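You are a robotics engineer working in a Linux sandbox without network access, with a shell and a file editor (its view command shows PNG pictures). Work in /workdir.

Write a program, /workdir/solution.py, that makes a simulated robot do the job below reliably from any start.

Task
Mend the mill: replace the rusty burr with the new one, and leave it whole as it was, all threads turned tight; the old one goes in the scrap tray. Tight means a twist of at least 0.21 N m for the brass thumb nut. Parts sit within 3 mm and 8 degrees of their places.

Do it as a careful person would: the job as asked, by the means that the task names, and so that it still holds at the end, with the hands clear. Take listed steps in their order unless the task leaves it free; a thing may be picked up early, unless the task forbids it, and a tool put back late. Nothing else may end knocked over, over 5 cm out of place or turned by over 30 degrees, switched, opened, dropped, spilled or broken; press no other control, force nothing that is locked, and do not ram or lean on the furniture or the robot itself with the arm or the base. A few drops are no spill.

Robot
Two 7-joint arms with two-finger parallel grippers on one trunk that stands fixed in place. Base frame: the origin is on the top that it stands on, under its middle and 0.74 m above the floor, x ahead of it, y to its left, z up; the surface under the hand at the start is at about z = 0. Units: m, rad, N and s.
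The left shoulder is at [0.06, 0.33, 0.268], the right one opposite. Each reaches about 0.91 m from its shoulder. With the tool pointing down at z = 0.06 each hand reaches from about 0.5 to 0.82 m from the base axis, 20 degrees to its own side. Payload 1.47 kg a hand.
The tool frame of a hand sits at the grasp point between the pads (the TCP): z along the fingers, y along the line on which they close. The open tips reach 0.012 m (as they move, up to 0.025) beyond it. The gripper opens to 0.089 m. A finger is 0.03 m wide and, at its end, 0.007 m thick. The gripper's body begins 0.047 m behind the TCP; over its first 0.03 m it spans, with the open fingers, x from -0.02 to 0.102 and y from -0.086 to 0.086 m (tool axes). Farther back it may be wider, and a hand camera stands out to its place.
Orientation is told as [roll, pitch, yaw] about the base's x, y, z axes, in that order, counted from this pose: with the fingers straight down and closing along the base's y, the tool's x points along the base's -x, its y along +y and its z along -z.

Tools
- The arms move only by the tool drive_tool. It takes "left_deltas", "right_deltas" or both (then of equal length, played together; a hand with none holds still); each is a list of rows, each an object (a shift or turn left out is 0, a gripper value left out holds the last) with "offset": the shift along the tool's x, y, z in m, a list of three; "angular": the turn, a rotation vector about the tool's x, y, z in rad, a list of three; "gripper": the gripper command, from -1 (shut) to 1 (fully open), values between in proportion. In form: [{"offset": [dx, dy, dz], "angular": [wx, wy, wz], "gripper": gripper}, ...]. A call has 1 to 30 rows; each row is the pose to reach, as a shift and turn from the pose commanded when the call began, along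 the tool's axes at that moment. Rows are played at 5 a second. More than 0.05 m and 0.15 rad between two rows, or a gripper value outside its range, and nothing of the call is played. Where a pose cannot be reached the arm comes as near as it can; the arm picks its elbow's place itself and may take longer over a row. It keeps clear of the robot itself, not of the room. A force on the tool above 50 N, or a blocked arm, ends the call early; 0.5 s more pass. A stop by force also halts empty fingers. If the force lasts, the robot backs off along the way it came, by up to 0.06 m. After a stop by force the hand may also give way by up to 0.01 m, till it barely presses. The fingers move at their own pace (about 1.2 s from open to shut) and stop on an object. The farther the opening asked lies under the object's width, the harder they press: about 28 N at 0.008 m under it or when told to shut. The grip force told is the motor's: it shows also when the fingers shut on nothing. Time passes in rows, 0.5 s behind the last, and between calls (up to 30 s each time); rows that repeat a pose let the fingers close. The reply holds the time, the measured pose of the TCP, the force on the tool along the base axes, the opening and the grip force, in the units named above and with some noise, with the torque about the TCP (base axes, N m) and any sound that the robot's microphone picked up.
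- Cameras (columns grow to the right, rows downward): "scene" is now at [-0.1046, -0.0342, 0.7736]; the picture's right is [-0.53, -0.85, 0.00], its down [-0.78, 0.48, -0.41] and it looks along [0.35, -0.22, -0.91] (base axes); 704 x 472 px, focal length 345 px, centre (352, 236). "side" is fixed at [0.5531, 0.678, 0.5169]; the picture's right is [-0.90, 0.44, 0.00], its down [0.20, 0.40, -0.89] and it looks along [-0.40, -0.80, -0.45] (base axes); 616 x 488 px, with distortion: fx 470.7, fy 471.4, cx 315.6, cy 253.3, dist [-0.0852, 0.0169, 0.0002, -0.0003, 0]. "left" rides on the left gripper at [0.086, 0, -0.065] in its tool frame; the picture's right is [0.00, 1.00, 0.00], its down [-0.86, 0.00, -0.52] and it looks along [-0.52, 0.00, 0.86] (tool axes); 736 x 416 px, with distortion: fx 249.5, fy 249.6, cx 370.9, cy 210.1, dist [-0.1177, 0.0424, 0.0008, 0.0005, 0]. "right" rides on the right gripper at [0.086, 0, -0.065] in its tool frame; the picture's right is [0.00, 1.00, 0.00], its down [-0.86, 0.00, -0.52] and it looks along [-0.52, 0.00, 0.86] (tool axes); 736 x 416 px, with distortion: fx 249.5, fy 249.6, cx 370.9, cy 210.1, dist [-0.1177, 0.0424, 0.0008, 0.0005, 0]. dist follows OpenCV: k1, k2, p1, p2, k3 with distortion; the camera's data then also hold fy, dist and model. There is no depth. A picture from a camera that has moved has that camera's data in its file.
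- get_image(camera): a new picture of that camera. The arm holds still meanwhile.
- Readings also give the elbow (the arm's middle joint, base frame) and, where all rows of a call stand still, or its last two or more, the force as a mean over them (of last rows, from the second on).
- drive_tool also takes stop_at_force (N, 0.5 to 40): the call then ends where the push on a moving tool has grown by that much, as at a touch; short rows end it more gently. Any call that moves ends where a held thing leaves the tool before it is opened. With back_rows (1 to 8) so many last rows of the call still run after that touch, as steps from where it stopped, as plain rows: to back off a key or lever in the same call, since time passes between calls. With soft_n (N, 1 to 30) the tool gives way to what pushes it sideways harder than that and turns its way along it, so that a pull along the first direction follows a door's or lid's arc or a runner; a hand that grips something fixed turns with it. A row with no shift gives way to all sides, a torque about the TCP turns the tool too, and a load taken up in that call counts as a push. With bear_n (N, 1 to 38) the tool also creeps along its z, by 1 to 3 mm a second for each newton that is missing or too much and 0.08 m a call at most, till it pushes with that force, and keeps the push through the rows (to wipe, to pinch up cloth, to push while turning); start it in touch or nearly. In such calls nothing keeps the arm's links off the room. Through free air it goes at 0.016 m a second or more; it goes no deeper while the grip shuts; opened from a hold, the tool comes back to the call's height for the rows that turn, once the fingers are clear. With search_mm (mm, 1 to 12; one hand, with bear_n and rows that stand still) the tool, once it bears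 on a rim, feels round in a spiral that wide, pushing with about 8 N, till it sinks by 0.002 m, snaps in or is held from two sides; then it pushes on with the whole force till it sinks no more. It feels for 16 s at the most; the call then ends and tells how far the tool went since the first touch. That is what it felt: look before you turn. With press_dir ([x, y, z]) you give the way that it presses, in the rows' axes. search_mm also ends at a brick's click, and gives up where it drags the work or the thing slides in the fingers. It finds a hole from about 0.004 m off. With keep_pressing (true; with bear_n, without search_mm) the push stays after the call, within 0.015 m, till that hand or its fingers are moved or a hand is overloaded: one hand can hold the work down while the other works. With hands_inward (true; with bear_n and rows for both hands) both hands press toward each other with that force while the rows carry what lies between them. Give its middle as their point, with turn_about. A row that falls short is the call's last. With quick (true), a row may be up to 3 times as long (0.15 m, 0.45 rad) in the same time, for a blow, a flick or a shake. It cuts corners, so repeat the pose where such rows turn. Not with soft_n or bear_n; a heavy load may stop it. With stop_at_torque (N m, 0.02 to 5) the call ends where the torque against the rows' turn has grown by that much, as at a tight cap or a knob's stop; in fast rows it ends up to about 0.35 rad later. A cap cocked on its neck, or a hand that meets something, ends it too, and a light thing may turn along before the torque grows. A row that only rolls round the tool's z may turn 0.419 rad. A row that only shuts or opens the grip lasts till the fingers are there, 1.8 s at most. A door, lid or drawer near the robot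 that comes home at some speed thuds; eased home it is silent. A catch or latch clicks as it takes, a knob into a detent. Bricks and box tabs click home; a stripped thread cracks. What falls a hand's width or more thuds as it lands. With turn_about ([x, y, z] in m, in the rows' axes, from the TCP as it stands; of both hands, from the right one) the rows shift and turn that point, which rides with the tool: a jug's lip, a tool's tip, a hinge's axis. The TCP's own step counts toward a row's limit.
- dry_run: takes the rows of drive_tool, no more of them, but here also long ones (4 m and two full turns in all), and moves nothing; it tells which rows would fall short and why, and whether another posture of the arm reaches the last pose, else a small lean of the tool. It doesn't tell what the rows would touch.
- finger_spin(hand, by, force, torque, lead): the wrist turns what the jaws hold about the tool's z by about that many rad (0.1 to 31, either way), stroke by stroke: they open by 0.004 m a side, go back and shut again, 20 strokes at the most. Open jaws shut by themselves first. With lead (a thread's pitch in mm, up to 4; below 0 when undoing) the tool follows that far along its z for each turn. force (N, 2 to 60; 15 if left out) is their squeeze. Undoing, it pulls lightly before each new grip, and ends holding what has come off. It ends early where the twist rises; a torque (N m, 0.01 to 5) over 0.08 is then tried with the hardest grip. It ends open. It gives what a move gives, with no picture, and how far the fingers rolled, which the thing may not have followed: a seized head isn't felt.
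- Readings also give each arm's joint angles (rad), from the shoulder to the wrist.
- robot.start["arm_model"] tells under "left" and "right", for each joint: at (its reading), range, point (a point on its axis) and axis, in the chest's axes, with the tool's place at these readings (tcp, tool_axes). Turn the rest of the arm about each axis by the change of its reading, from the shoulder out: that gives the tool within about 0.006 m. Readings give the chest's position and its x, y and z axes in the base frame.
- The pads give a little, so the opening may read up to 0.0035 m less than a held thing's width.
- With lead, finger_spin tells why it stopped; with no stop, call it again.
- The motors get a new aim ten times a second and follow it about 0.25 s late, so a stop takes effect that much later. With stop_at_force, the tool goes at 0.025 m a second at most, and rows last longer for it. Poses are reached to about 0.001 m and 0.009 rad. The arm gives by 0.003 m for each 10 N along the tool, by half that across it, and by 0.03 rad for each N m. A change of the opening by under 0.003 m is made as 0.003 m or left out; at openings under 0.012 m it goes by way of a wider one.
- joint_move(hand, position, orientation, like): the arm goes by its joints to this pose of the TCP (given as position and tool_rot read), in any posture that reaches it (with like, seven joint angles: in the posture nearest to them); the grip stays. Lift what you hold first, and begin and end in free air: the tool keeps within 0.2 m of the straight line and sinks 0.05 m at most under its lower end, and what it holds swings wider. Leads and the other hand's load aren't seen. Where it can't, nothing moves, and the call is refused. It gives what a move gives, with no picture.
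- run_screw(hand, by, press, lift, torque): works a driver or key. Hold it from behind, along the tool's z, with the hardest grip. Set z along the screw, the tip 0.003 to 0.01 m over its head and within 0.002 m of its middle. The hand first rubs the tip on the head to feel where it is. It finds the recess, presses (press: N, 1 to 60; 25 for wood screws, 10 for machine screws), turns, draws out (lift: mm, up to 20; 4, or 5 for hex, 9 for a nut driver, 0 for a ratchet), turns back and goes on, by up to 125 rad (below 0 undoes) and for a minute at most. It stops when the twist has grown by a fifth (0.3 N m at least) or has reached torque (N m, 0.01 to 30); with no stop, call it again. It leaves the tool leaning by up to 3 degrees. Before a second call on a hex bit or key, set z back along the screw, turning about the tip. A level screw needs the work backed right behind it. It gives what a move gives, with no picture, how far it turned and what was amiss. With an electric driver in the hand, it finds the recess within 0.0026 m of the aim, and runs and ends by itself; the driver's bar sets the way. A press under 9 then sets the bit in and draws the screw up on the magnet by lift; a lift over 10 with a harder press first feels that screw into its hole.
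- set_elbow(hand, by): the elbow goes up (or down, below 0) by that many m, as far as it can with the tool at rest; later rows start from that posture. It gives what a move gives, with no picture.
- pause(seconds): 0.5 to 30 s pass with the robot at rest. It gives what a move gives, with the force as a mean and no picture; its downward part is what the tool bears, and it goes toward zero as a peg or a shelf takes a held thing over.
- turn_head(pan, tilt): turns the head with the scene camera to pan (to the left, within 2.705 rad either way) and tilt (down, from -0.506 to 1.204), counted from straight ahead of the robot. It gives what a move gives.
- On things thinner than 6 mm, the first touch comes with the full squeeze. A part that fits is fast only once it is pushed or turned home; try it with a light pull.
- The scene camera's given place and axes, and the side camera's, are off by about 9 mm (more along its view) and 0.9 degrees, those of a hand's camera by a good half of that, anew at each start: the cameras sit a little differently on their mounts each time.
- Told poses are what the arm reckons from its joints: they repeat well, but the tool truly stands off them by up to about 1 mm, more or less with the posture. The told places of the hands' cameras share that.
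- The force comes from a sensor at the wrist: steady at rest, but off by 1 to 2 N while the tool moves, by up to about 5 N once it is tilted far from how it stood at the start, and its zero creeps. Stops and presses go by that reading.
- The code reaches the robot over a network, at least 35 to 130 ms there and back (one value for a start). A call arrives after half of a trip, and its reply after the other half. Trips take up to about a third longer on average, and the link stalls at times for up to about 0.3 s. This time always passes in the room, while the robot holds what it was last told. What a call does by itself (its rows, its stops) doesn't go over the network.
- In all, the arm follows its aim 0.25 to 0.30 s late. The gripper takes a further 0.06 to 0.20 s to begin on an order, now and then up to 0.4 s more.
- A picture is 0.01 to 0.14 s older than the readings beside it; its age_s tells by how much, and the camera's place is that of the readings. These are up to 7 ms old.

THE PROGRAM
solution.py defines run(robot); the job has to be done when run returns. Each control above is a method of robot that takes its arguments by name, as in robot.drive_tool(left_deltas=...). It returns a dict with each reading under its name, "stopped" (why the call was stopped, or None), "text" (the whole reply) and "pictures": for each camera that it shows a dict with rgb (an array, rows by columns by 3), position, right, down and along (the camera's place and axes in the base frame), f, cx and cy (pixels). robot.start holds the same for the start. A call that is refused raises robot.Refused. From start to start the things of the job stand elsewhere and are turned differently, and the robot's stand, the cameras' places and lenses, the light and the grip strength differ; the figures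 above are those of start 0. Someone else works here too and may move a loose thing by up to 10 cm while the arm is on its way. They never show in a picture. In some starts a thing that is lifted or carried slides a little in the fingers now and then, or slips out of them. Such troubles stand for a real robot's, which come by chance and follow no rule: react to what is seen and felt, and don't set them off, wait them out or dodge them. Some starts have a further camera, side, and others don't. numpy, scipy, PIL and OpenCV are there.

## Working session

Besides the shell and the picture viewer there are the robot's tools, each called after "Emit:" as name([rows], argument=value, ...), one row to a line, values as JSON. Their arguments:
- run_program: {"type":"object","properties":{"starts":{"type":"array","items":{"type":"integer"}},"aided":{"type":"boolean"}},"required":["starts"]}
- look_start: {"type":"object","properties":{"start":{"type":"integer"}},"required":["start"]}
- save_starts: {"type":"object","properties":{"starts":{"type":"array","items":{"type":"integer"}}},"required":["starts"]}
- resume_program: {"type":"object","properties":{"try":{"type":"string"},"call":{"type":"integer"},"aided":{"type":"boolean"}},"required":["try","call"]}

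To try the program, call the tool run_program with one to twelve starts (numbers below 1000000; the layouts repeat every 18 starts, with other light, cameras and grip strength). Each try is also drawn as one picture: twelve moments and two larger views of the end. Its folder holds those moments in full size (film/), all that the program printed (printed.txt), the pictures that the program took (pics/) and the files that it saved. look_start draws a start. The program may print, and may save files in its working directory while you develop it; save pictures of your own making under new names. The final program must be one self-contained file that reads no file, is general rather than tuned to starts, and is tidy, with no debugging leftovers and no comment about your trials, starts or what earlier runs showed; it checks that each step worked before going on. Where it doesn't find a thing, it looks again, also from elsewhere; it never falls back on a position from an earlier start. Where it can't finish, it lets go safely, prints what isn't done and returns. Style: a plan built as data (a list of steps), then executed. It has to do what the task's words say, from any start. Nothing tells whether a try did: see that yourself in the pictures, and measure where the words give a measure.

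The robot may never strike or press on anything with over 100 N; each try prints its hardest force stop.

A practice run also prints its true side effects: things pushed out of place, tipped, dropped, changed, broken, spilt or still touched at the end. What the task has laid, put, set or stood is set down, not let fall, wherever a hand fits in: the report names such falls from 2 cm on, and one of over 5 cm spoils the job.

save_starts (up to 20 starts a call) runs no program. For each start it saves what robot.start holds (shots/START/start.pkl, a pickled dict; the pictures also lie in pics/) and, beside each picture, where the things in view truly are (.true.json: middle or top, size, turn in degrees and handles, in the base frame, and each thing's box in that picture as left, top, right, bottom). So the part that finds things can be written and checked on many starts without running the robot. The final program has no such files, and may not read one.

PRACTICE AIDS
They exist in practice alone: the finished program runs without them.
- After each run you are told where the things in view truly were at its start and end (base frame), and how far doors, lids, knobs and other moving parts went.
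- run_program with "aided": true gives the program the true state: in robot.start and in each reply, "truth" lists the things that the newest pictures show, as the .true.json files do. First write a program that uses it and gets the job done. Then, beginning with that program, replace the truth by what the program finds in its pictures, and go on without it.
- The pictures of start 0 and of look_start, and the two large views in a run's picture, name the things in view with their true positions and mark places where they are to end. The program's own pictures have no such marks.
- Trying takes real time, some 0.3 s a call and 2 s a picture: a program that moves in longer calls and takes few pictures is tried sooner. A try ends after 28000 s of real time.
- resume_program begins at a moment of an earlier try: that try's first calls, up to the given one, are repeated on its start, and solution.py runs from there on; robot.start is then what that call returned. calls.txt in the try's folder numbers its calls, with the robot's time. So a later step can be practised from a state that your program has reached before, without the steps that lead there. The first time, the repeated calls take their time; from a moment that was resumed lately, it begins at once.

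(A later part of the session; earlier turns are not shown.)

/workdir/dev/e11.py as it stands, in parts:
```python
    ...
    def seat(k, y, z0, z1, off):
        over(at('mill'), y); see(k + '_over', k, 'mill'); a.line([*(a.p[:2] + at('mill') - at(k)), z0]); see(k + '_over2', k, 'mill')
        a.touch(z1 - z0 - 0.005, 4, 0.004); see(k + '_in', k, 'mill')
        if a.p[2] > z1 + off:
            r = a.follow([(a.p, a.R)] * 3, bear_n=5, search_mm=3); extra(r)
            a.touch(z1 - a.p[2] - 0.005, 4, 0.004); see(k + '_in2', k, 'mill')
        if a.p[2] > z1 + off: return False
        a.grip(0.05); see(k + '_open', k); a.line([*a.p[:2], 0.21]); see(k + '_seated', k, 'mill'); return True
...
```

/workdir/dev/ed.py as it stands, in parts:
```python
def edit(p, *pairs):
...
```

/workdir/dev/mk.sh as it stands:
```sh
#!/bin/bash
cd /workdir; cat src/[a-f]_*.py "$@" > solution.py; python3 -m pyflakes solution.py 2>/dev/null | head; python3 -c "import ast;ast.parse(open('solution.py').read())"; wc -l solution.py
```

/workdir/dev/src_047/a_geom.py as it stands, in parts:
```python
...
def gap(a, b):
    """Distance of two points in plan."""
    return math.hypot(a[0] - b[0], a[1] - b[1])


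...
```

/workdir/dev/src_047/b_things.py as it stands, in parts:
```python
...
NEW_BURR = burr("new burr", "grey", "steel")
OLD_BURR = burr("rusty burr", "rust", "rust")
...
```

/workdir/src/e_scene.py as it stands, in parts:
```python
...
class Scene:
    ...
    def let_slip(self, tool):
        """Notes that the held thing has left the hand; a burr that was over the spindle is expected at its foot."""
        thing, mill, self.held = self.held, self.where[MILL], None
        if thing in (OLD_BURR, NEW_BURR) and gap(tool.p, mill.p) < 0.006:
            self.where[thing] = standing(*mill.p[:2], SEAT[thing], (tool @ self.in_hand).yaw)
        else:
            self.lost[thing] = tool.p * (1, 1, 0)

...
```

Emit:
run_program(starts=[354,340,335,334,326,331], aided=true)

```text
start 354: the program ran to its end; ended at 537 s after 276 calls; force stops 0; side effects: none; picture: runs/051_start354/film.png
truly, at the start (base frame, m): coffee mill middle [0.251, 0.067, 0.083], turned -48.0 degrees; new burr middle [0.387, 0.093, 0.029], turned -99.0 degrees; mill crank middle [0.277, 0.038, 0.161], turned -48.0 degrees; brass thumb nut middle [0.251, 0.067, 0.162], turned -48.0 degrees; rusty burr middle [0.251, 0.067, 0.123], turned -48.0 degrees; scrap top [0.34, -0.14, 0.004], turned -90.0 degrees; scrap tray middle [0.34, -0.14, 0.013], turned -90.0 degrees; leaflet middle [0.493, 0.463, 0.133], turned -97.0 degrees
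truly, at the end (base frame, m): coffee mill middle [0.251, 0.067, 0.083], turned -48.0 degrees; new burr middle [0.251, 0.067, 0.123], turned -48.0 degrees; mill crank middle [0.276, 0.038, 0.161], turned -50.0 degrees; brass thumb nut middle [0.251, 0.067, 0.162], turned -110.0 degrees; rusty burr middle [0.34, -0.141, 0.033], turned -79.0 degrees; scrap top [0.34, -0.14, 0.004], turned -90.0 degrees; leaflet middle [0.493, 0.463, 0.133], turned -97.0 degrees; scrap tray middle [0.34, -0.14, 0.013], turned -90.0 degrees
[242] setback: (injected) the part slipped in the fingers
[286] setback: the part slipped in the fingers
[531] The thumb nut bears 0.34 N m.
[537] The mill is mended.
t=537 pics=41 cpu=37 mem=298

start 340: the program ran to its end; ended at 505 s after 261 calls; force stops 0; side effects: none; picture: runs/051_start340/film.png
truly, at the start (base frame, m): coffee mill middle [0.375, -0.208, 0.083], turned -93.0 degrees; new burr middle [0.329, -0.336, 0.029], turned -113.0 degrees; mill crank middle [0.373, -0.246, 0.161], turned -93.0 degrees; brass thumb nut middle [0.375, -0.208, 0.162], turned -93.0 degrees; rusty burr middle [0.375, -0.208, 0.123], turned -93.0 degrees; scrap top [0.29, -0.44, 0.004], turned -90.0 degrees; scrap tray middle [0.29, -0.44, 0.013], turned -90.0 degrees; leaflet middle [0.477, 0.242, 0.133], turned -95.0 degrees
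truly, at the end (base frame, m): coffee mill middle [0.375, -0.208, 0.083], turned -93.0 degrees; new burr middle [0.375, -0.207, 0.123], turned 28.0 degrees; mill crank middle [0.372, -0.245, 0.161], turned -94.0 degrees; brass thumb nut middle [0.375, -0.208, 0.162], turned -97.0 degrees; rusty burr middle [0.291, -0.439, 0.033], turned -138.0 degrees; scrap top [0.29, -0.44, 0.004], turned -90.0 degrees; scrap tray middle [0.29, -0.44, 0.013], turned -90.0 degrees
[227] setback: (injected) the part slipped in the fingers
[284] setback: (injected) the part slipped in the fingers
[499] The thumb nut bears 0.33 N m.
[505] The mill is mended.
t=505 pics=38 cpu=36 mem=304

start 335: the program ran to its end; ended at 634 s after 325 calls; force stops 0; side effects: none; picture: runs/051_start335/film.png
truly, at the start (base frame, m): coffee mill middle [0.217, 0.079, 0.083], turned -68.0 degrees; new burr middle [0.141, -0.188, 0.029], turned -163.0 degrees; mill crank middle [0.232, 0.043, 0.161], turned -68.0 degrees; brass thumb nut middle [0.217, 0.079, 0.162], turned -68.0 degrees; rusty burr middle [0.217, 0.079, 0.123], turned -68.0 degrees; scrap top [0.352, -0.096, 0.004], turned 99.0 degrees; scrap tray middle [0.352, -0.096, 0.013], turned 99.0 degrees; leaflet middle [0.565, 0.382, 0.133], turned -104.0 degrees
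truly, at the end (base frame, m): coffee mill middle [0.218, 0.078, 0.083], turned -70.0 degrees; new burr middle [0.218, 0.079, 0.123], turned -129.0 degrees; mill crank middle [0.231, 0.042, 0.161], turned -71.0 degrees; brass thumb nut middle [0.218, 0.078, 0.162], turned -72.0 degrees; rusty burr middle [0.354, -0.096, 0.033], turned -65.0 degrees; scrap top [0.352, -0.096, 0.004], turned 99.0 degrees; scrap tray middle [0.352, -0.096, 0.013], turned 99.0 degrees
[194] setback: the part slipped in the fingers
[260] setback: (injected) the part slipped in the fingers
[266] setback: the rusty burr is not where it was
[629] The thumb nut bears 0.34 N m.
[634] The mill is mended.
t=634 pics=56 cpu=79 mem=303

start 334: the program ran to its end; ended at 712 s after 377 calls; force stops 0; side effects: none; picture: runs/051_start334/film.png
truly, at the start (base frame, m): coffee mill middle [0.22, -0.151, 0.083], turned -85.0 degrees; new burr middle [0.297, -0.397, 0.029], turned -163.0 degrees; mill crank middle [0.224, -0.19, 0.161], turned -85.0 degrees; brass thumb nut middle [0.22, -0.151, 0.162], turned -85.0 degrees; rusty burr middle [0.22, -0.151, 0.123], turned -85.0 degrees; scrap top [0.396, -0.268, 0.004], turned 124.0 degrees; scrap tray middle [0.396, -0.268, 0.013], turned 124.0 degrees; leaflet middle [0.618, 0.123, 0.133], turned -110.0 degrees
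truly, at the end (base frame, m): coffee mill middle [0.22, -0.151, 0.083], turned -85.0 degrees; new burr middle [0.221, -0.151, 0.123], turned 155.0 degrees; mill crank middle [0.225, -0.189, 0.161], turned -84.0 degrees; brass thumb nut middle [0.22, -0.151, 0.162], turned 149.0 degrees; rusty burr middle [0.396, -0.268, 0.033], turned -124.0 degrees; scrap top [0.396, -0.268, 0.004], turned 124.0 degrees; scrap tray middle [0.396, -0.268, 0.013], turned 124.0 degrees
[268] setback: (injected) the part slipped in the fingers
[283] setback: the fingers did not get hold of the new burr
[375] setback: the new burr is not where it was
[439] setback: the part slipped in the fingers
[515] setback: the part slipped in the fingers
[707] The thumb nut bears 0.37 N m.
[712] The mill is mended.
t=712 pics=63 cpu=77 mem=302

start 326: the program ran to its end; ended at 632 s after 321 calls; force stops 0; side effects: none; picture: runs/051_start326/film.png
truly, at the start (base frame, m): coffee mill middle [0.383, -0.267, 0.083], turned -77.0 degrees; new burr middle [0.249, -0.294, 0.029], turned 53.0 degrees; mill crank middle [0.392, -0.305, 0.161], turned -77.0 degrees; brass thumb nut middle [0.383, -0.267, 0.162], turned -77.0 degrees; rusty burr middle [0.383, -0.267, 0.123], turned -77.0 degrees; scrap top [0.34, -0.49, 0.004], turned -90.0 degrees; scrap tray middle [0.34, -0.49, 0.013], turned -90.0 degrees; leaflet middle [0.587, 0.058, 0.133], turned -103.0 degrees
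truly, at the end (base frame, m): coffee mill middle [0.384, -0.266, 0.083], turned -81.0 degrees; new burr middle [0.384, -0.266, 0.123], turned 40.0 degrees; mill crank middle [0.39, -0.304, 0.161], turned -82.0 degrees; brass thumb nut middle [0.384, -0.266, 0.162], turned -82.0 degrees; rusty burr middle [0.341, -0.489, 0.033], turned -97.0 degrees; scrap top [0.34, -0.49, 0.004], turned -90.0 degrees; scrap tray middle [0.34, -0.49, 0.013], turned -90.0 degrees
[236] setback: (injected) the part slipped in the fingers
[294] setback: (injected) the part slipped in the fingers
[309] setback: the fingers did not get hold of the new burr
[627] The thumb nut bears 0.34 N m.
[632] The mill is mended.
t=632 pics=50 cpu=58 mem=300

start 331: the program ran to its end; ended at 653 s after 329 calls; force stops 0; side effects: none; picture: runs/051_start331/film.png
truly, at the start (base frame, m): coffee mill middle [0.309, -0.104, 0.083], turned -75.0 degrees; new burr middle [0.368, -0.341, 0.029], turned 75.0 degrees; mill crank middle [0.318, -0.141, 0.161], turned -75.0 degrees; brass thumb nut middle [0.309, -0.104, 0.162], turned -75.0 degrees; rusty burr middle [0.309, -0.104, 0.123], turned -75.0 degrees; scrap top [0.34, -0.49, 0.004], turned -90.0 degrees; scrap tray middle [0.34, -0.49, 0.013], turned -90.0 degrees
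truly, at the end (base frame, m): coffee mill middle [0.308, -0.104, 0.083], turned -75.0 degrees; new burr middle [0.309, -0.103, 0.123], turned 105.0 degrees; mill crank middle [0.317, -0.141, 0.161], turned -77.0 degrees; brass thumb nut middle [0.308, -0.104, 0.162], turned -148.0 degrees; rusty burr middle [0.343, -0.49, 0.033], turned 17.0 degrees; scrap top [0.34, -0.49, 0.004], turned -90.0 degrees
[250] setback: (injected) the part slipped in the fingers
[256] setback: the rusty burr is not where it was
[382] setback: the new burr is not where it was
[648] The thumb nut bears 0.35 N m.
[653] The mill is mended.
t=653 pics=52 cpu=64 mem=300
```

```bash
cd /workdir && cp dev/final_048.py solution.py; for d in runs/051_start*; do echo $d; grep -v 'pic ' $d/log.txt | grep -E '!!|\*\*|recognise (rusty|new)|track (rusty|new)' | awk '/\*\*/{n=0} {if(n++<7 && seen) print; if($0~/\*\*/ && !seen){seen=1; print}}' | cut -c1-125; done
```

```text
runs/051_start326
[228] ** accident rusty burr at ['mill', 0.0, 0.0, 0.15, 0.0]
[236] !! setback: (injected) the part slipped in the fingers
[243]     track rusty burr (382,-268,97) y-69 t0 err(0.4,-0.7,2.2,-0.8,0.0) credit 0.41 0.1s
[247]     track rusty burr (382,-268,96) y-70 t0 err(0.4,-0.8,1.5,-1.5,0.0) credit 0.24 0.1s
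[258]     track rusty burr (336,-489,63) y-97 t1 err(-2.4,0.6,-0.5,0.4,0.7) credit 0.49 0.2s
[258]     track rusty burr (336,-489,63) y-97 t0 err(-2.4,0.6,-0.6,0.4,0.4) credit 0.48 0.1s
[266]     track rusty burr (340,-489,4) y-102 t0 err(-1.3,-0.0,-0.5,-5.4,0.0) credit 0.47 0.2s
[283] ** accident new burr at ['mill', -0.003, 0.004, 0.175, 0.0]
[294] !! setback: (injected) the part slipped in the fingers
[299]     track new burr (382,-267,97) y-45 t0 err(-25.7,-28.4,-5.3,-11.6,-67.0) credit 0.33 0.1s
[304]     track new burr (382,-268,99) y-53 t0 err(-25.6,-29.2,-3.8,-19.9,-67.0) credit 0.21 0.1s
[309] !! setback: the fingers did not get hold of the new burr
[324]     recognise new burr (391,-261,122) y72 t67 err(-1.5,0.1,-0.3,-13.4,0.3) credit 0.62 7.5s
[342]     recognise new burr (392,-261,122) y71 t67 err(-1.2,0.2,-0.0,-14.4,-0.5) credit 0.57 14.2s
runs/051_start331
[241] ** accident rusty burr at ['mill', -0.004, -0.002, 0.18, 0.0]
[250] !! setback: (injected) the part slipped in the fingers
[256]     track rusty burr (308,-103,97) y-91 t0 err(18.9,-31.4,-6.4,19.9,-67.0) credit 0.14 0.1s
[256] !! setback: the rusty burr is not where it was
[268]     recognise rusty burr (302,-93,120) y33 t66 err(-1.5,0.6,-0.6,24.4,-1.1) credit 0.61 7.9s
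[288]     recognise rusty burr (302,-94,120) y33 t66 err(-1.0,-0.0,-0.4,24.4,-1.1) credit 0.54 13.8s
[310]     track rusty burr (302,-94,120) y34 t66 err(-1.4,0.1,-0.4,24.6,-1.1) credit 0.60 0.1s
runs/051_start334
[257] ** accident new burr at ['mill', 0.004, -0.003, 0.17, 0.0]
[268] !! setback: (injected) the part slipped in the fingers
[274]     track new burr (220,-152,98) y90 t0 err(24.3,28.5,-4.6,-6.9,-67.0) credit 0.20 0.1s
[278]     track new burr (220,-151,103) y107 t0 err(23.9,29.0,0.6,10.0,-67.0) credit 0.18 0.1s
[283] !! setback: the fingers did not get hold of the new burr
[294]     recognise new burr (213,-159,121) y-9 t65 err(1.2,0.6,0.5,7.3,-1.5) credit 0.63 9.9s
[312]     recognise new burr (213,-159,121) y-42 t66 err(1.3,1.0,0.5,-26.0,-0.7) credit 0.51 11.3s
runs/051_start335
[252] ** accident rusty burr at ['mill', 0.004, 0.003, 0.17, 0.0]
[260] !! setback: (injected) the part slipped in the fingers
[266]     track rusty burr (217,80,96) y-66 t0 err(-32.8,18.6,-6.1,7.1,-68.0) credit 0.09 0.1s
[266] !! setback: the rusty burr is not where it was
[278]     recognise rusty burr (226,74,121) y32 t68 err(-1.0,0.0,0.5,-14.5,-0.0) credit 0.54 11.0s
[300]     recognise rusty burr (226,74,120) y36 t68 err(-0.7,0.1,0.0,-11.2,-0.4) credit 0.52 12.7s
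[316]     track rusty burr (226,74,120) y36 t68 err(-0.8,0.1,0.0,-11.2,-0.4) credit 0.54 0.2s
runs/051_start340
[218] ** accident rusty burr at ['mill', 0.0, 0.0, 0.12, 0.0]
[227] !! setback: (injected) the part slipped in the fingers
[233]     track rusty burr (376,-207,94) y-91 t0 err(0.2,0.8,-0.5,1.2,0.0) credit 0.31 0.1s
[237]     track rusty burr (376,-207,94) y-92 t0 err(0.3,0.8,-0.2,0.1,0.0) credit 0.29 0.1s
[248]     track rusty burr (289,-439,63) y-138 t1 err(-0.2,1.2,-0.5,0.4,1.3) credit 0.55 0.2s
[248]     track rusty burr (290,-439,63) y-138 t0 err(0.1,1.1,-0.5,0.3,0.4) credit 0.54 0.1s
[256]     track rusty burr (292,-439,4) y-139 t0 err(0.7,-0.4,-0.5,-1.3,0.0) credit 0.48 0.2s
[271] ** accident new burr at ['mill', 0.0, 0.0, 0.14, 0.0]
[284] !! setback: (injected) the part slipped in the fingers
[290]     track new burr (376,-207,96) y120 t0 err(1.3,0.5,1.2,-0.7,0.0) credit 0.61 0.0s
[294]     track new burr (376,-208,95) y120 t0 err(1.3,0.4,0.5,-0.5,0.0) credit 0.47 0.1s
[304]     track new burr (375,-208,176) y148 t0 err(-0.1,-0.0,-0.2,0.3,0.4) credit 0.54 0.2s
[304]     track new burr (375,-208,176) y148 t0 err(-0.1,-0.0,-0.2,0.2,0.2) credit 0.54 0.1s
[316]     track new burr (376,-207,94) y147 t0 err(1.0,-0.0,-0.9,-0.3,0.0) credit 0.50 0.1s
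runs/051_start354
[233] ** accident rusty burr at ['mill', 0.0, 0.0, 0.14, 0.0]
[242] !! setback: (injected) the part slipped in the fingers
[247]     track rusty burr (251,67,95) y-47 t0 err(0.4,0.0,0.5,-2.5,0.0) credit 0.37 0.1s
[252]     track rusty burr (251,67,95) y-47 t0 err(0.2,0.1,0.4,-2.5,0.0) credit 0.35 0.1s
[263]     track rusty burr (339,-141,65) y-81 t1 err(-0.4,0.0,0.1,-2.1,0.9) credit 0.55 0.2s
[263]     track rusty burr (340,-141,64) y-80 t0 err(-0.5,-0.1,-0.3,-0.6,0.0) credit 0.54 0.0s
[271]     track rusty burr (340,-141,4) y-80 t0 err(0.1,0.1,-0.5,-1.0,0.0) credit 0.57 0.2s
```

```bash
cd /workdir && python3 - <<'E'
import sys; sys.path.insert(0,'dev'); from ed import edit
edit('e_scene.py',
('''"""Notes that the held thing has left the hand; a burr that was over the spindle is expected at its foot."""''',
 '''"""Notes that the held thing has left the hand; over the spindle, the dim rusty burr is expected on its seat."""'''),
("        if thing in (OLD_BURR, NEW_BURR) and gap(tool.p, mill.p) < 0.006:", "        if thing is OLD_BURR and gap(tool.p, mill.p) < 0.006:"))
E
awk 'length>120' src/*.py; grep -n -A8 'def let_slip' src/e_scene.py
```

```text
56:    def let_slip(self, tool):
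57-        """Notes that the held thing has left the hand; over the spindle, the dim rusty burr is expected on its seat."""
58-        thing, mill, self.held = self.held, self.where[MILL], None
59-        if thing is OLD_BURR and gap(tool.p, mill.p) < 0.006:
60-            self.where[thing] = standing(*mill.p[:2], SEAT[thing], (tool @ self.in_hand).yaw)
61-        else:
62-            self.lost[thing] = tool.p * (1, 1, 0)
63-
64-    def move_mill(self, pose):
```

```bash
cd /workdir && dev/mk.sh; cp solution.py dev/final_052.py; rm -rf dev/src_052; cp -r src dev/src_052; grep -nc 'pickle\|open(\|truth' solution.py
```

```text
1683 solution.py
0
```

Emit:
run_program(starts=[360,361,362,363,364,365,366,367,368,369,370,371])

```text
start 360: the program ran to its end; ended at 248 s after 215 calls; force stops 0; side effects: none; picture: runs/052_start360/film.png
truly, at the start (base frame, m): coffee mill middle [0.198, -0.071, 0.083], turned -47.0 degrees; new burr middle [0.274, -0.233, 0.029], turned -103.0 degrees; mill crank middle [0.225, -0.099, 0.161], turned -47.0 degrees; brass thumb nut middle [0.198, -0.071, 0.162], turned -47.0 degrees; rusty burr middle [0.198, -0.071, 0.123], turned -47.0 degrees; scrap top [0.24, -0.49, 0.004], turned -90.0 degrees; leaflet middle [0.533, 0.096, 0.133], turned -97.0 degrees; scrap tray middle [0.24, -0.49, 0.013], turned -90.0 degrees
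truly, at the end (base frame, m): coffee mill middle [0.198, -0.071, 0.083], turned -46.0 degrees; new burr middle [0.274, -0.233, 0.029], turned -103.0 degrees; mill crank middle [0.25, 0.16, 0.021], turned -26.0 degrees; brass thumb nut middle [0.391, -0.34, 0.009], turned -161.0 degrees; rusty burr middle [0.198, -0.071, 0.123], turned -46.0 degrees; scrap top [0.24, -0.49, 0.004], turned -90.0 degrees; leaflet middle [0.533, 0.096, 0.133], turned -97.0 degrees
setback: the right hand did not get where it should
setback: the right hand did not get where it should
setback: the right hand did not get where it should
setback: the right hand did not get where it should
setback: the right hand did not get where it should
setback: the right hand did not get where it should
setback: the right hand did not get where it should
setback: the right hand did not get where it should
setback: the right hand did not get where it should
setback: the right hand did not get where it should
setback: the right hand did not get where it should
setback: the right hand did not get where it should
setback: the right hand did not get where it should
setback: the right hand did not get where it should
setback: the right hand did not get where it should
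setback: the right hand did not get where it should
setback: the right hand did not get where it should
setback: the right hand did not get where it should
setback: the right hand did not get where it should
setback: the right hand did not get where it should
Not done: put the rusty burr in the scrap tray; put the new burr on the spindle; put the crank back on; start the thumb nut on its thread; screw the thumb nut tight; check that the mill is whole; take the hand away

start 361: the program ran to its end; ended at 509 s after 259 calls; force stops 0; side effects: none; picture: runs/052_start361/film.png
truly, at the start (base frame, m): coffee mill middle [0.293, 0.072, 0.083], turned -88.0 degrees; new burr middle [0.421, -0.06, 0.029], turned 48.0 degrees; mill crank middle [0.294, 0.033, 0.161], turned -88.0 degrees; brass thumb nut middle [0.293, 0.072, 0.162], turned -88.0 degrees; rusty burr middle [0.293, 0.072, 0.123], turned -88.0 degrees; scrap top [0.34, -0.24, 0.004], turned -90.0 degrees; scrap tray middle [0.34, -0.24, 0.013], turned -90.0 degrees; leaflet middle [0.525, 0.313, 0.133], turned -92.0 degrees
truly, at the end (base frame, m): coffee mill middle [0.293, 0.072, 0.083], turned -88.0 degrees; new burr middle [0.293, 0.072, 0.123], turned 93.0 degrees; mill crank middle [0.293, 0.033, 0.161], turned -89.0 degrees; brass thumb nut middle [0.293, 0.072, 0.162], turned -117.0 degrees; rusty burr middle [0.342, -0.239, 0.033], turned -116.0 degrees; scrap top [0.34, -0.24, 0.004], turned -90.0 degrees
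setback: the part slipped in the fingers
setback: the part slipped in the fingers
The thumb nut bears 0.35 N m.
The mill is mended.

start 362: the program ran to its end; ended at 518 s after 263 calls; force stops 0; side effects: none; picture: runs/052_start362/film.png
truly, at the start (base frame, m): coffee mill middle [0.383, -0.267, 0.083], turned -77.0 degrees; new burr middle [0.249, -0.294, 0.029], turned 53.0 degrees; mill crank middle [0.392, -0.305, 0.161], turned -77.0 degrees; brass thumb nut middle [0.383, -0.267, 0.162], turned -77.0 degrees; rusty burr middle [0.383, -0.267, 0.123], turned -77.0 degrees; scrap top [0.34, -0.49, 0.004], turned -90.0 degrees; scrap tray middle [0.34, -0.49, 0.013], turned -90.0 degrees; leaflet middle [0.587, 0.058, 0.133], turned -103.0 degrees
truly, at the end (base frame, m): coffee mill middle [0.383, -0.267, 0.083], turned -76.0 degrees; new burr middle [0.383, -0.267, 0.123], turned -17.0 degrees; mill crank middle [0.393, -0.304, 0.161], turned -75.0 degrees; brass thumb nut middle [0.383, -0.267, 0.162], turned -25.0 degrees; rusty burr middle [0.341, -0.489, 0.033], turned -97.0 degrees; scrap top [0.34, -0.49, 0.004], turned -90.0 degrees; scrap tray middle [0.34, -0.49, 0.013], turned -90.0 degrees
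setback: the part slipped in the fingers
The thumb nut bears 0.32 N m.
The mill is mended.

start 363: the program ran to its end; ended at 506 s after 267 calls; force stops 0; side effects: none; picture: runs/052_start363/film.png
truly, at the start (base frame, m): coffee mill middle [0.188, 0.016, 0.083], turned -92.0 degrees; new burr middle [0.308, -0.008, 0.029], turned 117.0 degrees; mill crank middle [0.187, -0.023, 0.161], turned -92.0 degrees; brass thumb nut middle [0.188, 0.016, 0.162], turned -92.0 degrees; rusty burr middle [0.188, 0.016, 0.123], turned -92.0 degrees; scrap top [0.336, -0.176, 0.004], turned -146.0 degrees; scrap tray middle [0.336, -0.176, 0.013], turned -146.0 degrees
truly, at the end (base frame, m): coffee mill middle [0.188, 0.016, 0.083], turned -92.0 degrees; new burr middle [0.188, 0.017, 0.123], turned 148.0 degrees; mill crank middle [0.188, -0.022, 0.161], turned -91.0 degrees; brass thumb nut middle [0.188, 0.016, 0.162], turned -153.0 degrees; rusty burr middle [0.338, -0.175, 0.033], turned -128.0 degrees; scrap top [0.336, -0.176, 0.004], turned -146.0 degrees; leaflet middle [0.546, 0.463, 0.133], turned -88.0 degrees; scrap tray middle [0.336, -0.176, 0.013], turned -146.0 degrees
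setback: the thumb nut is not where it was
The thumb nut bears 0.36 N m.
The mill is mended.

start 364: the program ran to its end; ended at 488 s after 250 calls; force stops 0; side effects: none; picture: runs/052_start364/film.png
truly, at the start (base frame, m): coffee mill middle [0.135, -0.149, 0.083], turned -41.0 degrees; new burr middle [0.364, -0.373, 0.029], turned 16.0 degrees; mill crank middle [0.165, -0.174, 0.161], turned -41.0 degrees; brass thumb nut middle [0.135, -0.149, 0.162], turned -41.0 degrees; rusty burr middle [0.135, -0.149, 0.123], turned -41.0 degrees; scrap top [0.309, -0.474, 0.004], turned 175.0 degrees; leaflet middle [0.531, 0.166, 0.133], turned -99.0 degrees; scrap tray middle [0.309, -0.474, 0.013], turned 175.0 degrees
truly, at the end (base frame, m): coffee mill middle [0.136, -0.148, 0.083], turned -44.0 degrees; new burr middle [0.136, -0.147, 0.123], turned 76.0 degrees; mill crank middle [0.162, -0.175, 0.161], turned -46.0 degrees; brass thumb nut middle [0.136, -0.148, 0.162], turned -115.0 degrees; rusty burr middle [0.311, -0.473, 0.033], turned -143.0 degrees; scrap top [0.309, -0.474, 0.004], turned 175.0 degrees
The thumb nut bears 0.37 N m.
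The mill is mended.

start 365: the program ran to its end; ended at 498 s after 248 calls; force stops 0; side effects: none; picture: runs/052_start365/film.png
truly, at the start (base frame, m): coffee mill middle [0.313, -0.21, 0.083], turned -142.0 degrees; new burr middle [0.257, -0.413, 0.029], turned 84.0 degrees; mill crank middle [0.283, -0.234, 0.161], turned -142.0 degrees; brass thumb nut middle [0.313, -0.21, 0.162], turned -142.0 degrees; rusty burr middle [0.313, -0.21, 0.123], turned -142.0 degrees; scrap top [0.29, -0.54, 0.004], turned -90.0 degrees; leaflet middle [0.583, -0.025, 0.133], turned -83.0 degrees; scrap tray middle [0.29, -0.54, 0.013], turned -90.0 degrees
truly, at the end (base frame, m): coffee mill middle [0.313, -0.21, 0.083], turned -142.0 degrees; new burr middle [0.314, -0.209, 0.123], turned 159.0 degrees; mill crank middle [0.283, -0.233, 0.161], turned -143.0 degrees; brass thumb nut middle [0.313, -0.21, 0.162], turned 165.0 degrees; rusty burr middle [0.292, -0.539, 0.033], turned 161.0 degrees; scrap top [0.29, -0.54, 0.004], turned -90.0 degrees; leaflet middle [0.583, -0.025, 0.133], turned -83.0 degrees
The thumb nut bears 0.32 N m.
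The mill is mended.

start 366: the program ran to its end; ended at 521 s after 268 calls; force stops 0; side effects: none; picture: runs/052_start366/film.png
truly, at the start (base frame, m): coffee mill middle [0.32, -0.196, 0.083], turned -103.0 degrees; new burr middle [0.4, -0.402, 0.029], turned -144.0 degrees; mill crank middle [0.311, -0.234, 0.161], turned -103.0 degrees; brass thumb nut middle [0.32, -0.196, 0.162], turned -103.0 degrees; rusty burr middle [0.32, -0.196, 0.123], turned -103.0 degrees; scrap top [0.263, -0.446, 0.004], turned 125.0 degrees; leaflet middle [0.598, 0.012, 0.133], turned -85.0 degrees; scrap tray middle [0.263, -0.446, 0.013], turned 125.0 degrees
truly, at the end (base frame, m): coffee mill middle [0.319, -0.196, 0.083], turned -102.0 degrees; new burr middle [0.32, -0.196, 0.123], turned -102.0 degrees; mill crank middle [0.31, -0.233, 0.161], turned -104.0 degrees; brass thumb nut middle [0.319, -0.196, 0.162], turned -161.0 degrees; rusty burr middle [0.263, -0.448, 0.033], turned -159.0 degrees; scrap top [0.263, -0.446, 0.004], turned 125.0 degrees; leaflet middle [0.598, 0.012, 0.133], turned -85.0 degrees
setback: the crank is not in its place
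The thumb nut bears 0.35 N m.
The mill is mended.

start 367: the program ran to its end; ended at 483 s after 232 calls; force stops 0; side effects: none; picture: runs/052_start367/film.png
truly, at the start (base frame, m): coffee mill middle [0.309, -0.104, 0.083], turned -75.0 degrees; new burr middle [0.368, -0.341, 0.029], turned 75.0 degrees; mill crank middle [0.318, -0.141, 0.161], turned -75.0 degrees; brass thumb nut middle [0.309, -0.104, 0.162], turned -75.0 degrees; rusty burr middle [0.309, -0.104, 0.123], turned -75.0 degrees; scrap top [0.34, -0.49, 0.004], turned -90.0 degrees; leaflet middle [0.588, 0.157, 0.133], turned -104.0 degrees; scrap tray middle [0.34, -0.49, 0.013], turned -90.0 degrees
truly, at the end (base frame, m): coffee mill middle [0.308, -0.104, 0.083], turned -75.0 degrees; new burr middle [0.308, -0.103, 0.123], turned 105.0 degrees; mill crank middle [0.317, -0.141, 0.161], turned -77.0 degrees; brass thumb nut middle [0.308, -0.104, 0.162], turned -127.0 degrees; rusty burr middle [0.341, -0.49, 0.033], turned -137.0 degrees; scrap top [0.34, -0.49, 0.004], turned -90.0 degrees
The thumb nut bears 0.39 N m.
The mill is mended.

start 368: the program ran to its end; ended at 534 s after 281 calls; force stops 0; side effects: none; picture: runs/052_start368/film.png
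truly, at the start (base frame, m): coffee mill middle [0.118, -0.13, 0.083], turned -100.0 degrees; new burr middle [0.25, -0.256, 0.029], turned 115.0 degrees; mill crank middle [0.111, -0.168, 0.161], turned -100.0 degrees; brass thumb nut middle [0.118, -0.13, 0.162], turned -100.0 degrees; rusty burr middle [0.118, -0.13, 0.123], turned -100.0 degrees; scrap top [0.24, -0.39, 0.004], turned -90.0 degrees; scrap tray middle [0.24, -0.39, 0.013], turned -90.0 degrees
truly, at the end (base frame, m): coffee mill middle [0.118, -0.13, 0.083], turned -100.0 degrees; new burr middle [0.118, -0.129, 0.123], turned 140.0 degrees; mill crank middle [0.112, -0.167, 0.161], turned -99.0 degrees; brass thumb nut middle [0.118, -0.13, 0.162], turned 175.0 degrees; rusty burr middle [0.24, -0.39, 0.033], turned -178.0 degrees; scrap top [0.24, -0.39, 0.004], turned -90.0 degrees
setback: the part slipped in the fingers
The thumb nut bears 0.32 N m.
The mill is mended.

start 369: the program ran to its end; ended at 642 s after 329 calls; force stops 0; side effects: none; picture: runs/052_start369/film.png
truly, at the start (base frame, m): coffee mill middle [0.219, -0.236, 0.083], turned -60.0 degrees; new burr middle [0.184, -0.436, 0.029], turned 61.0 degrees; mill crank middle [0.238, -0.27, 0.161], turned -60.0 degrees; brass thumb nut middle [0.219, -0.236, 0.162], turned -60.0 degrees; rusty burr middle [0.219, -0.236, 0.123], turned -60.0 degrees; scrap top [0.33, -0.442, 0.004], turned 84.0 degrees; leaflet middle [0.487, 0.098, 0.133], turned -78.0 degrees; scrap tray middle [0.33, -0.442, 0.013], turned 84.0 degrees
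truly, at the end (base frame, m): coffee mill middle [0.219, -0.236, 0.083], turned -60.0 degrees; new burr middle [0.219, -0.236, 0.123], turned -180.0 degrees; mill crank middle [0.239, -0.269, 0.161], turned -59.0 degrees; brass thumb nut middle [0.219, -0.236, 0.162], turned -113.0 degrees; rusty burr middle [0.335, -0.442, 0.033], turned -116.0 degrees; scrap top [0.33, -0.442, 0.004], turned 84.0 degrees; leaflet middle [0.487, 0.098, 0.133], turned -78.0 degrees
setback: the part slipped in the fingers
setback: the part slipped in the fingers
setback: the right hand did not get where it should
setback: the part slipped in the fingers
The thumb nut bears 0.34 N m.
The mill is mended.

start 370: the program ran to its end; ended at 549 s after 290 calls; force stops 0; side effects: none; picture: runs/052_start370/film.png
truly, at the start (base frame, m): coffee mill middle [0.22, -0.151, 0.083], turned -85.0 degrees; new burr middle [0.297, -0.397, 0.029], turned -163.0 degrees; mill crank middle [0.224, -0.19, 0.161], turned -85.0 degrees; brass thumb nut middle [0.22, -0.151, 0.162], turned -85.0 degrees; rusty burr middle [0.22, -0.151, 0.123], turned -85.0 degrees; scrap top [0.396, -0.268, 0.004], turned 124.0 degrees; leaflet middle [0.618, 0.124, 0.133], turned -110.0 degrees; scrap tray middle [0.396, -0.268, 0.013], turned 124.0 degrees
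truly, at the end (base frame, m): coffee mill middle [0.219, -0.151, 0.083], turned -84.0 degrees; new burr middle [0.219, -0.151, 0.123], turned -83.0 degrees; mill crank middle [0.223, -0.189, 0.161], turned -85.0 degrees; brass thumb nut middle [0.219, -0.151, 0.162], turned -138.0 degrees; rusty burr middle [0.397, -0.268, 0.033], turned -125.0 degrees; scrap top [0.396, -0.268, 0.004], turned 124.0 degrees; scrap tray middle [0.396, -0.268, 0.013], turned 124.0 degrees
setback: the part slipped in the fingers
The thumb nut bears 0.34 N m.
The mill is mended.

start 371: the program ran to its end; ended at 576 s after 306 calls; force stops 0; side effects: none; picture: runs/052_start371/film.png
truly, at the start (base frame, m): coffee mill middle [0.217, 0.079, 0.083], turned -68.0 degrees; new burr middle [0.141, -0.188, 0.029], turned -163.0 degrees; mill crank middle [0.232, 0.043, 0.161], turned -68.0 degrees; brass thumb nut middle [0.217, 0.079, 0.162], turned -68.0 degrees; rusty burr middle [0.217, 0.079, 0.123], turned -68.0 degrees; scrap top [0.352, -0.096, 0.004], turned 99.0 degrees; scrap tray middle [0.352, -0.096, 0.013], turned 99.0 degrees
truly, at the end (base frame, m): coffee mill middle [0.217, 0.079, 0.083], turned -68.0 degrees; new burr middle [0.217, 0.08, 0.123], turned 172.0 degrees; mill crank middle [0.233, 0.045, 0.161], turned -67.0 degrees; brass thumb nut middle [0.217, 0.079, 0.162], turned -122.0 degrees; rusty burr middle [0.351, -0.095, 0.033], turned -96.0 degrees; scrap top [0.352, -0.096, 0.004], turned 99.0 degrees; scrap tray middle [0.352, -0.096, 0.013], turned 99.0 degrees
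setback: the part slipped in the fingers
setback: the part slipped in the fingers
setback: the crank is not where it was
The thumb nut bears 0.36 N m.
The mill is mended.
```

View /workdir/runs/052_start360/film.png

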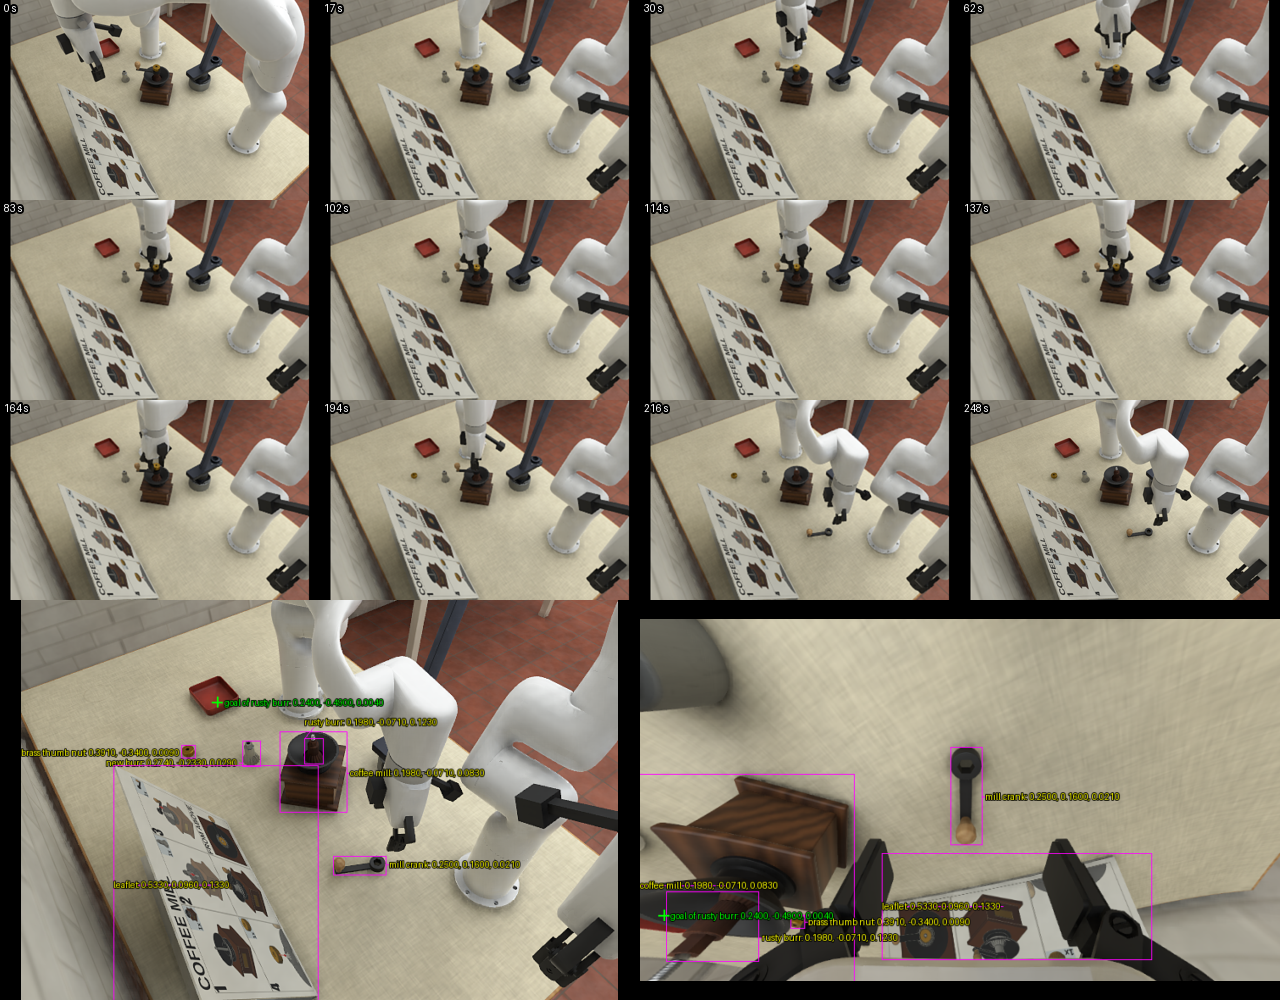

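```bash
cd /workdir && sed -n '78,125p' runs/052_start360/calls.txt | awk '{printf "%s:%s:%s  ", $1,$2,$4}'; echo; tail -30 runs/052_start360/calls.txt | awk '{printf "%s:%s:%s  ", $1,$2,$4}'
```

```text
78:174.1:drive_tool  79:175.5:drive_tool  80:175.5:get_image  81:176.1:dry_run  82:179.8:drive_tool  83:182.5:drive_tool  84:183.7:drive_tool  85:185.5:drive_tool  86:185.5:get_image  87:185.8:dry_run  88:187.2:drive_tool  89:189.9:drive_tool  90:190.0:get_image  91:194.1:drive_tool  92:194.2:get_image  93:196.8:drive_tool  94:198.2:drive_tool  95:200.4:drive_tool  96:200.4:get_image  97:201.2:dry_run  98:204.9:drive_tool  99:207.6:drive_tool  100:208.8:drive_tool  101:210.6:drive_tool  102:210.6:get_image  103:211.1:dry_run  104:211.2:dry_run  105:211.2:dry_run  106:211.3:dry_run  107:211.4:dry_run  108:211.4:dry_run  109:211.5:dry_run  110:211.6:dry_run  111:211.6:dry_run  112:211.7:dry_run  113:211.8:dry_run  114:211.8:dry_run  115:211.9:dry_run  116:212.0:dry_run  117:212.0:dry_run  118:212.1:dry_run  119:212.2:dry_run  120:212.2:dry_run  121:212.3:dry_run  122:212.4:dry_run  123:213.2:drive_tool  124:214.6:drive_tool  125:214.6:dry_run  
186:229.0:dry_run  187:229.9:drive_tool  188:230.6:drive_tool  189:230.7:dry_run  190:230.8:dry_run  191:230.8:dry_run  192:230.9:dry_run  193:231.0:dry_run  194:231.1:dry_run  195:231.8:drive_tool  196:232.6:drive_tool  197:233.4:drive_tool  198:234.2:drive_tool  199:235.0:drive_tool  200:235.8:drive_tool  201:236.6:drive_tool  202:237.4:drive_tool  203:238.2:drive_tool  204:239.0:drive_tool  205:239.8:drive_tool  206:240.6:drive_tool  207:241.4:drive_tool  208:242.1:drive_tool  209:242.9:drive_tool  210:243.7:drive_tool  211:244.5:drive_tool  212:245.3:drive_tool  213:246.1:drive_tool  214:246.9:drive_tool  215:247.7:drive_tool  
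```

```bash
cd /workdir && cat src/d_arm.py
```

```text
# ------------------------------------------------------------------ moving an arm

SHOULDERS = {"left": np.array([0.06, 0.33, 0.0]), "right": np.array([0.06, -0.33, 0.0])}
SHOULDER = SHOULDERS["right"]
WIDE_OPEN = 0.089


class Setback(Exception):
    """Something did not go as planned; the step can be taken up again."""


class Collision(Exception):
    """An arm has run into something; the step must not be tried again."""


def to_polar(tool, shoulder=SHOULDER):
    """Radius, azimuth, height, twist and lean of a tool; at twist 0 its camera is on the far side."""
    azimuth, lean = bearing(tool.p - shoulder), between(-UP, tool.R[:, 2])
    twist = wrap(bearing(turn(-lean) @ tool.R[:, 0]) - azimuth)
    return np.array([gap(tool.p, shoulder), azimuth, tool.p[2], twist, *(turn(-azimuth * UP) @ lean)[:2]])


def from_polar(radius, azimuth, z, twist, lean_x=0.0, lean_y=0.0, shoulder=SHOULDER):
    R = turn(azimuth * UP) @ turn([lean_x, lean_y, 0]) @ turn((twist + math.pi) * UP) @ FINGERS_DOWN
    return Pose(shoulder + radius * level(azimuth) + z * UP, R)


def plumb(x, y, z, twist):
    return from_polar(gap((x, y), SHOULDER), bearing(np.array([x, y]) - SHOULDER[:2]), z, twist)


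def straight(start, goal, step=0.045, angle_step=0.14):
    distance, angle = apart(start, goal)
    count, by = max(1, math.ceil(distance / step), math.ceil(angle / angle_step)), rotvec(start.R.T @ goal.R)
    return [Pose(start.p + (goal.p - start.p) * k / count, start.R @ turn(by * k / count)) for k in range(1, count + 1)]


def through(stops, **steps):
    legs = [leg for leg in itertools.pairwise(stops) if max(apart(*leg)) > 1e-4]
    return [pose for leg in legs for pose in straight(*leg, **steps)] or stops[-1:]


class Arm:
    """One arm: where its tool is, where it was last told to be, and the ways of moving it."""

    def __init__(self, robot, hand):
        self.robot, self.hand, self.shoulder = robot, hand, SHOULDERS[hand]
        self.hold = None        # the width of what it carries, as long as that has not slipped
        self.note(robot.start)
        self.aim = self.tool

    def note(self, reply):
        R = Rotation.from_euler("xyz", reply[self.hand + "_tool_rot"]).as_matrix() @ FINGERS_DOWN
        self.tool = Pose(reply[self.hand + "_position"], R)
        self.opening = reply[self.hand + "_width"]
        self.torque = reply[self.hand + "_torque"][2]
        self.stop = reply.get("stopped") or ""
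        wrist = reply[self.hand + "_joint angles"][6] * (1 if self.hand == "left" else -1)
        self.twist = wrist + wrap(to_polar(self.tool, self.shoulder)[3] - wrist)

    def rows(self, poses):
        """The poses as rows, with turns that run on past half a turn."""
        rows, before = [], np.zeros(3)
        for step in (self.aim.inverse() @ pose for pose in poses):
            by = rotvec(step.R)
            before = min(by, by - 2 * math.pi * unit(by), key=lambda option: np.linalg.norm(option - before))
            rows.append({"offset": step.p.tolist(), "angular": before.tolist()})
        return rows

    def drive(self, rows, **options):
        """Plays rows; tells whether they ended short of the last one."""
        step = Pose(rows[-1].get("offset", (0, 0, 0)), turn(rows[-1].get("angular", (0, 0, 0))))
        reply = self.robot.drive_tool(**{self.hand + "_deltas": rows}, **options)
        self.note(reply)
        self.aim = self.aim @ step
        distance, angle = apart(self.tool, self.aim)
        short = bool(self.stop) or distance > 0.005 + 0.015 * np.linalg.norm(step.p) or angle > 0.06
        if short or "bear_n" in options:
            self.aim = self.tool
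        elif distance > 0.002 and not options:
            self.aim = Pose(self.tool.p, self.aim.R)
        if "passed its limit" in self.stop or "was blocked" in self.stop:
            raise Collision(f"the {self.hand} arm has run into something")
        if self.hold and (abs(self.opening - self.hold) > 0.004 or "left the tool" in self.stop):
            self.hold = None
            raise Setback("the part slipped in the fingers")
        return short

    def follow(self, poses, **options):
        """Goes through the poses, in calls of at most 30 rows and under half a turn; tells whether it was stopped."""
        while poses:
            count = 1
            while count < min(30, len(poses)) and apart(self.aim, poses[count])[1] < 2.9:
                count += 1
            if self.drive(self.rows(poses[:count]), **options):
                return True
            poses = poses[count:]
        return False

    def glide(self, poses):
        if self.follow(poses):
            raise Setback(f"the {self.hand} hand did not get where it should")

    def line(self, goal):
        self.glide(straight(self.aim, goal))

    def settle(self, goal):
        """Goes to a pose close by, and makes up for what the arm then lacks."""
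        self.line(goal)
        if gap(self.tool.p, goal.p) > 0.0008:
            self.line(self.aim.shifted(goal.p - self.tool.p))

    def touch(self, goal, force, step=0.003):
        """Moves gently toward the goal; tells whether it met something."""
        return self.follow(straight(self.aim, goal, step), stop_at_force=force)

    def arc(self, goal, height=0.0):
        """Poses round the shoulder from above the hand to above the goal, at least this high; drawn in if far out."""
        start, end = to_polar(self.aim, self.shoulder), to_polar(goal, self.shoulder)
        start[3] = self.twist + wrap(start[3] - self.twist)
        start[2], end[2] = max(start[2], height), max(end[2], height)
        by, radius = end - start, max(start[0], end[0])
        inset = np.clip(radius - 0.5, 0, 0.15 * min(1, abs(by[1]) + abs(by[3])))
        length = math.hypot(abs(by[0]) + math.pi * inset, by[2], by[1] * radius)
        lean = max(math.hypot(*start[4:]), math.hypot(*end[4:]))
        angle = abs(by[1] + by[3]) + math.hypot(*by[4:]) + abs(by[1]) * lean
        shares = np.linspace(0, 1, 1 + max(1, math.ceil(length / 0.04), math.ceil(angle / 0.13)))
        path = start + np.outer(shares, by)
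        path[:, 0] -= inset * np.sin(math.pi * shares)
        return [from_polar(*place, self.shoulder) for place in path]

    def swing(self, goal, height):
        self.glide(through([self.aim, *self.arc(goal, height), goal]))

    def reaches(self, poses):
        poses = poses[::-1][::math.ceil(len(poses) / 30)][::-1]
        return "every row is in reach" in self.robot.dry_run(**{self.hand + "_deltas": self.rows(poses)})["text"]

    def straighten(self, goal):
        """Goes by the joints to a plumb pose, with the elbow up and in line."""
        _, azimuth, _, twist, *_ = to_polar(goal, self.shoulder)
        side = 1 if self.hand == "left" else -1
        orientation = Rotation.from_matrix(goal.R @ FINGERS_DOWN).as_euler("xyz").tolist()
        self.note(self.robot.joint_move(hand=self.hand, position=goal.p.tolist(), orientation=orientation,
                                        like=[-side * azimuth, -0.4, 0, 2.2, 0, 1.4, side * twist]))
        self.aim = goal if apart(self.tool, goal)[0] < 0.003 else self.tool

    def set_jaws(self, opening):
        self.hold, rows = None, [{"gripper": min(1.0, opening / WIDE_OPEN * 2 - 1)}]
        if self.drive(rows):
            self.drive(rows)

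    def roll(self, by, step=0.4, rise=0.0, **options):
        """Turns the tool about itself, anticlockwise as seen from behind; tells whether it was stopped."""
        count = max(1, math.ceil(abs(by) / step))
        for done in range(0, count, 30):
            shares = np.arange(1, min(30, count - done) + 1) / count
            if self.drive([{"offset": [0, 0, -rise * k], "angular": [0, 0, -by * k]} for k in shares], **options):
                return True
        return False
```

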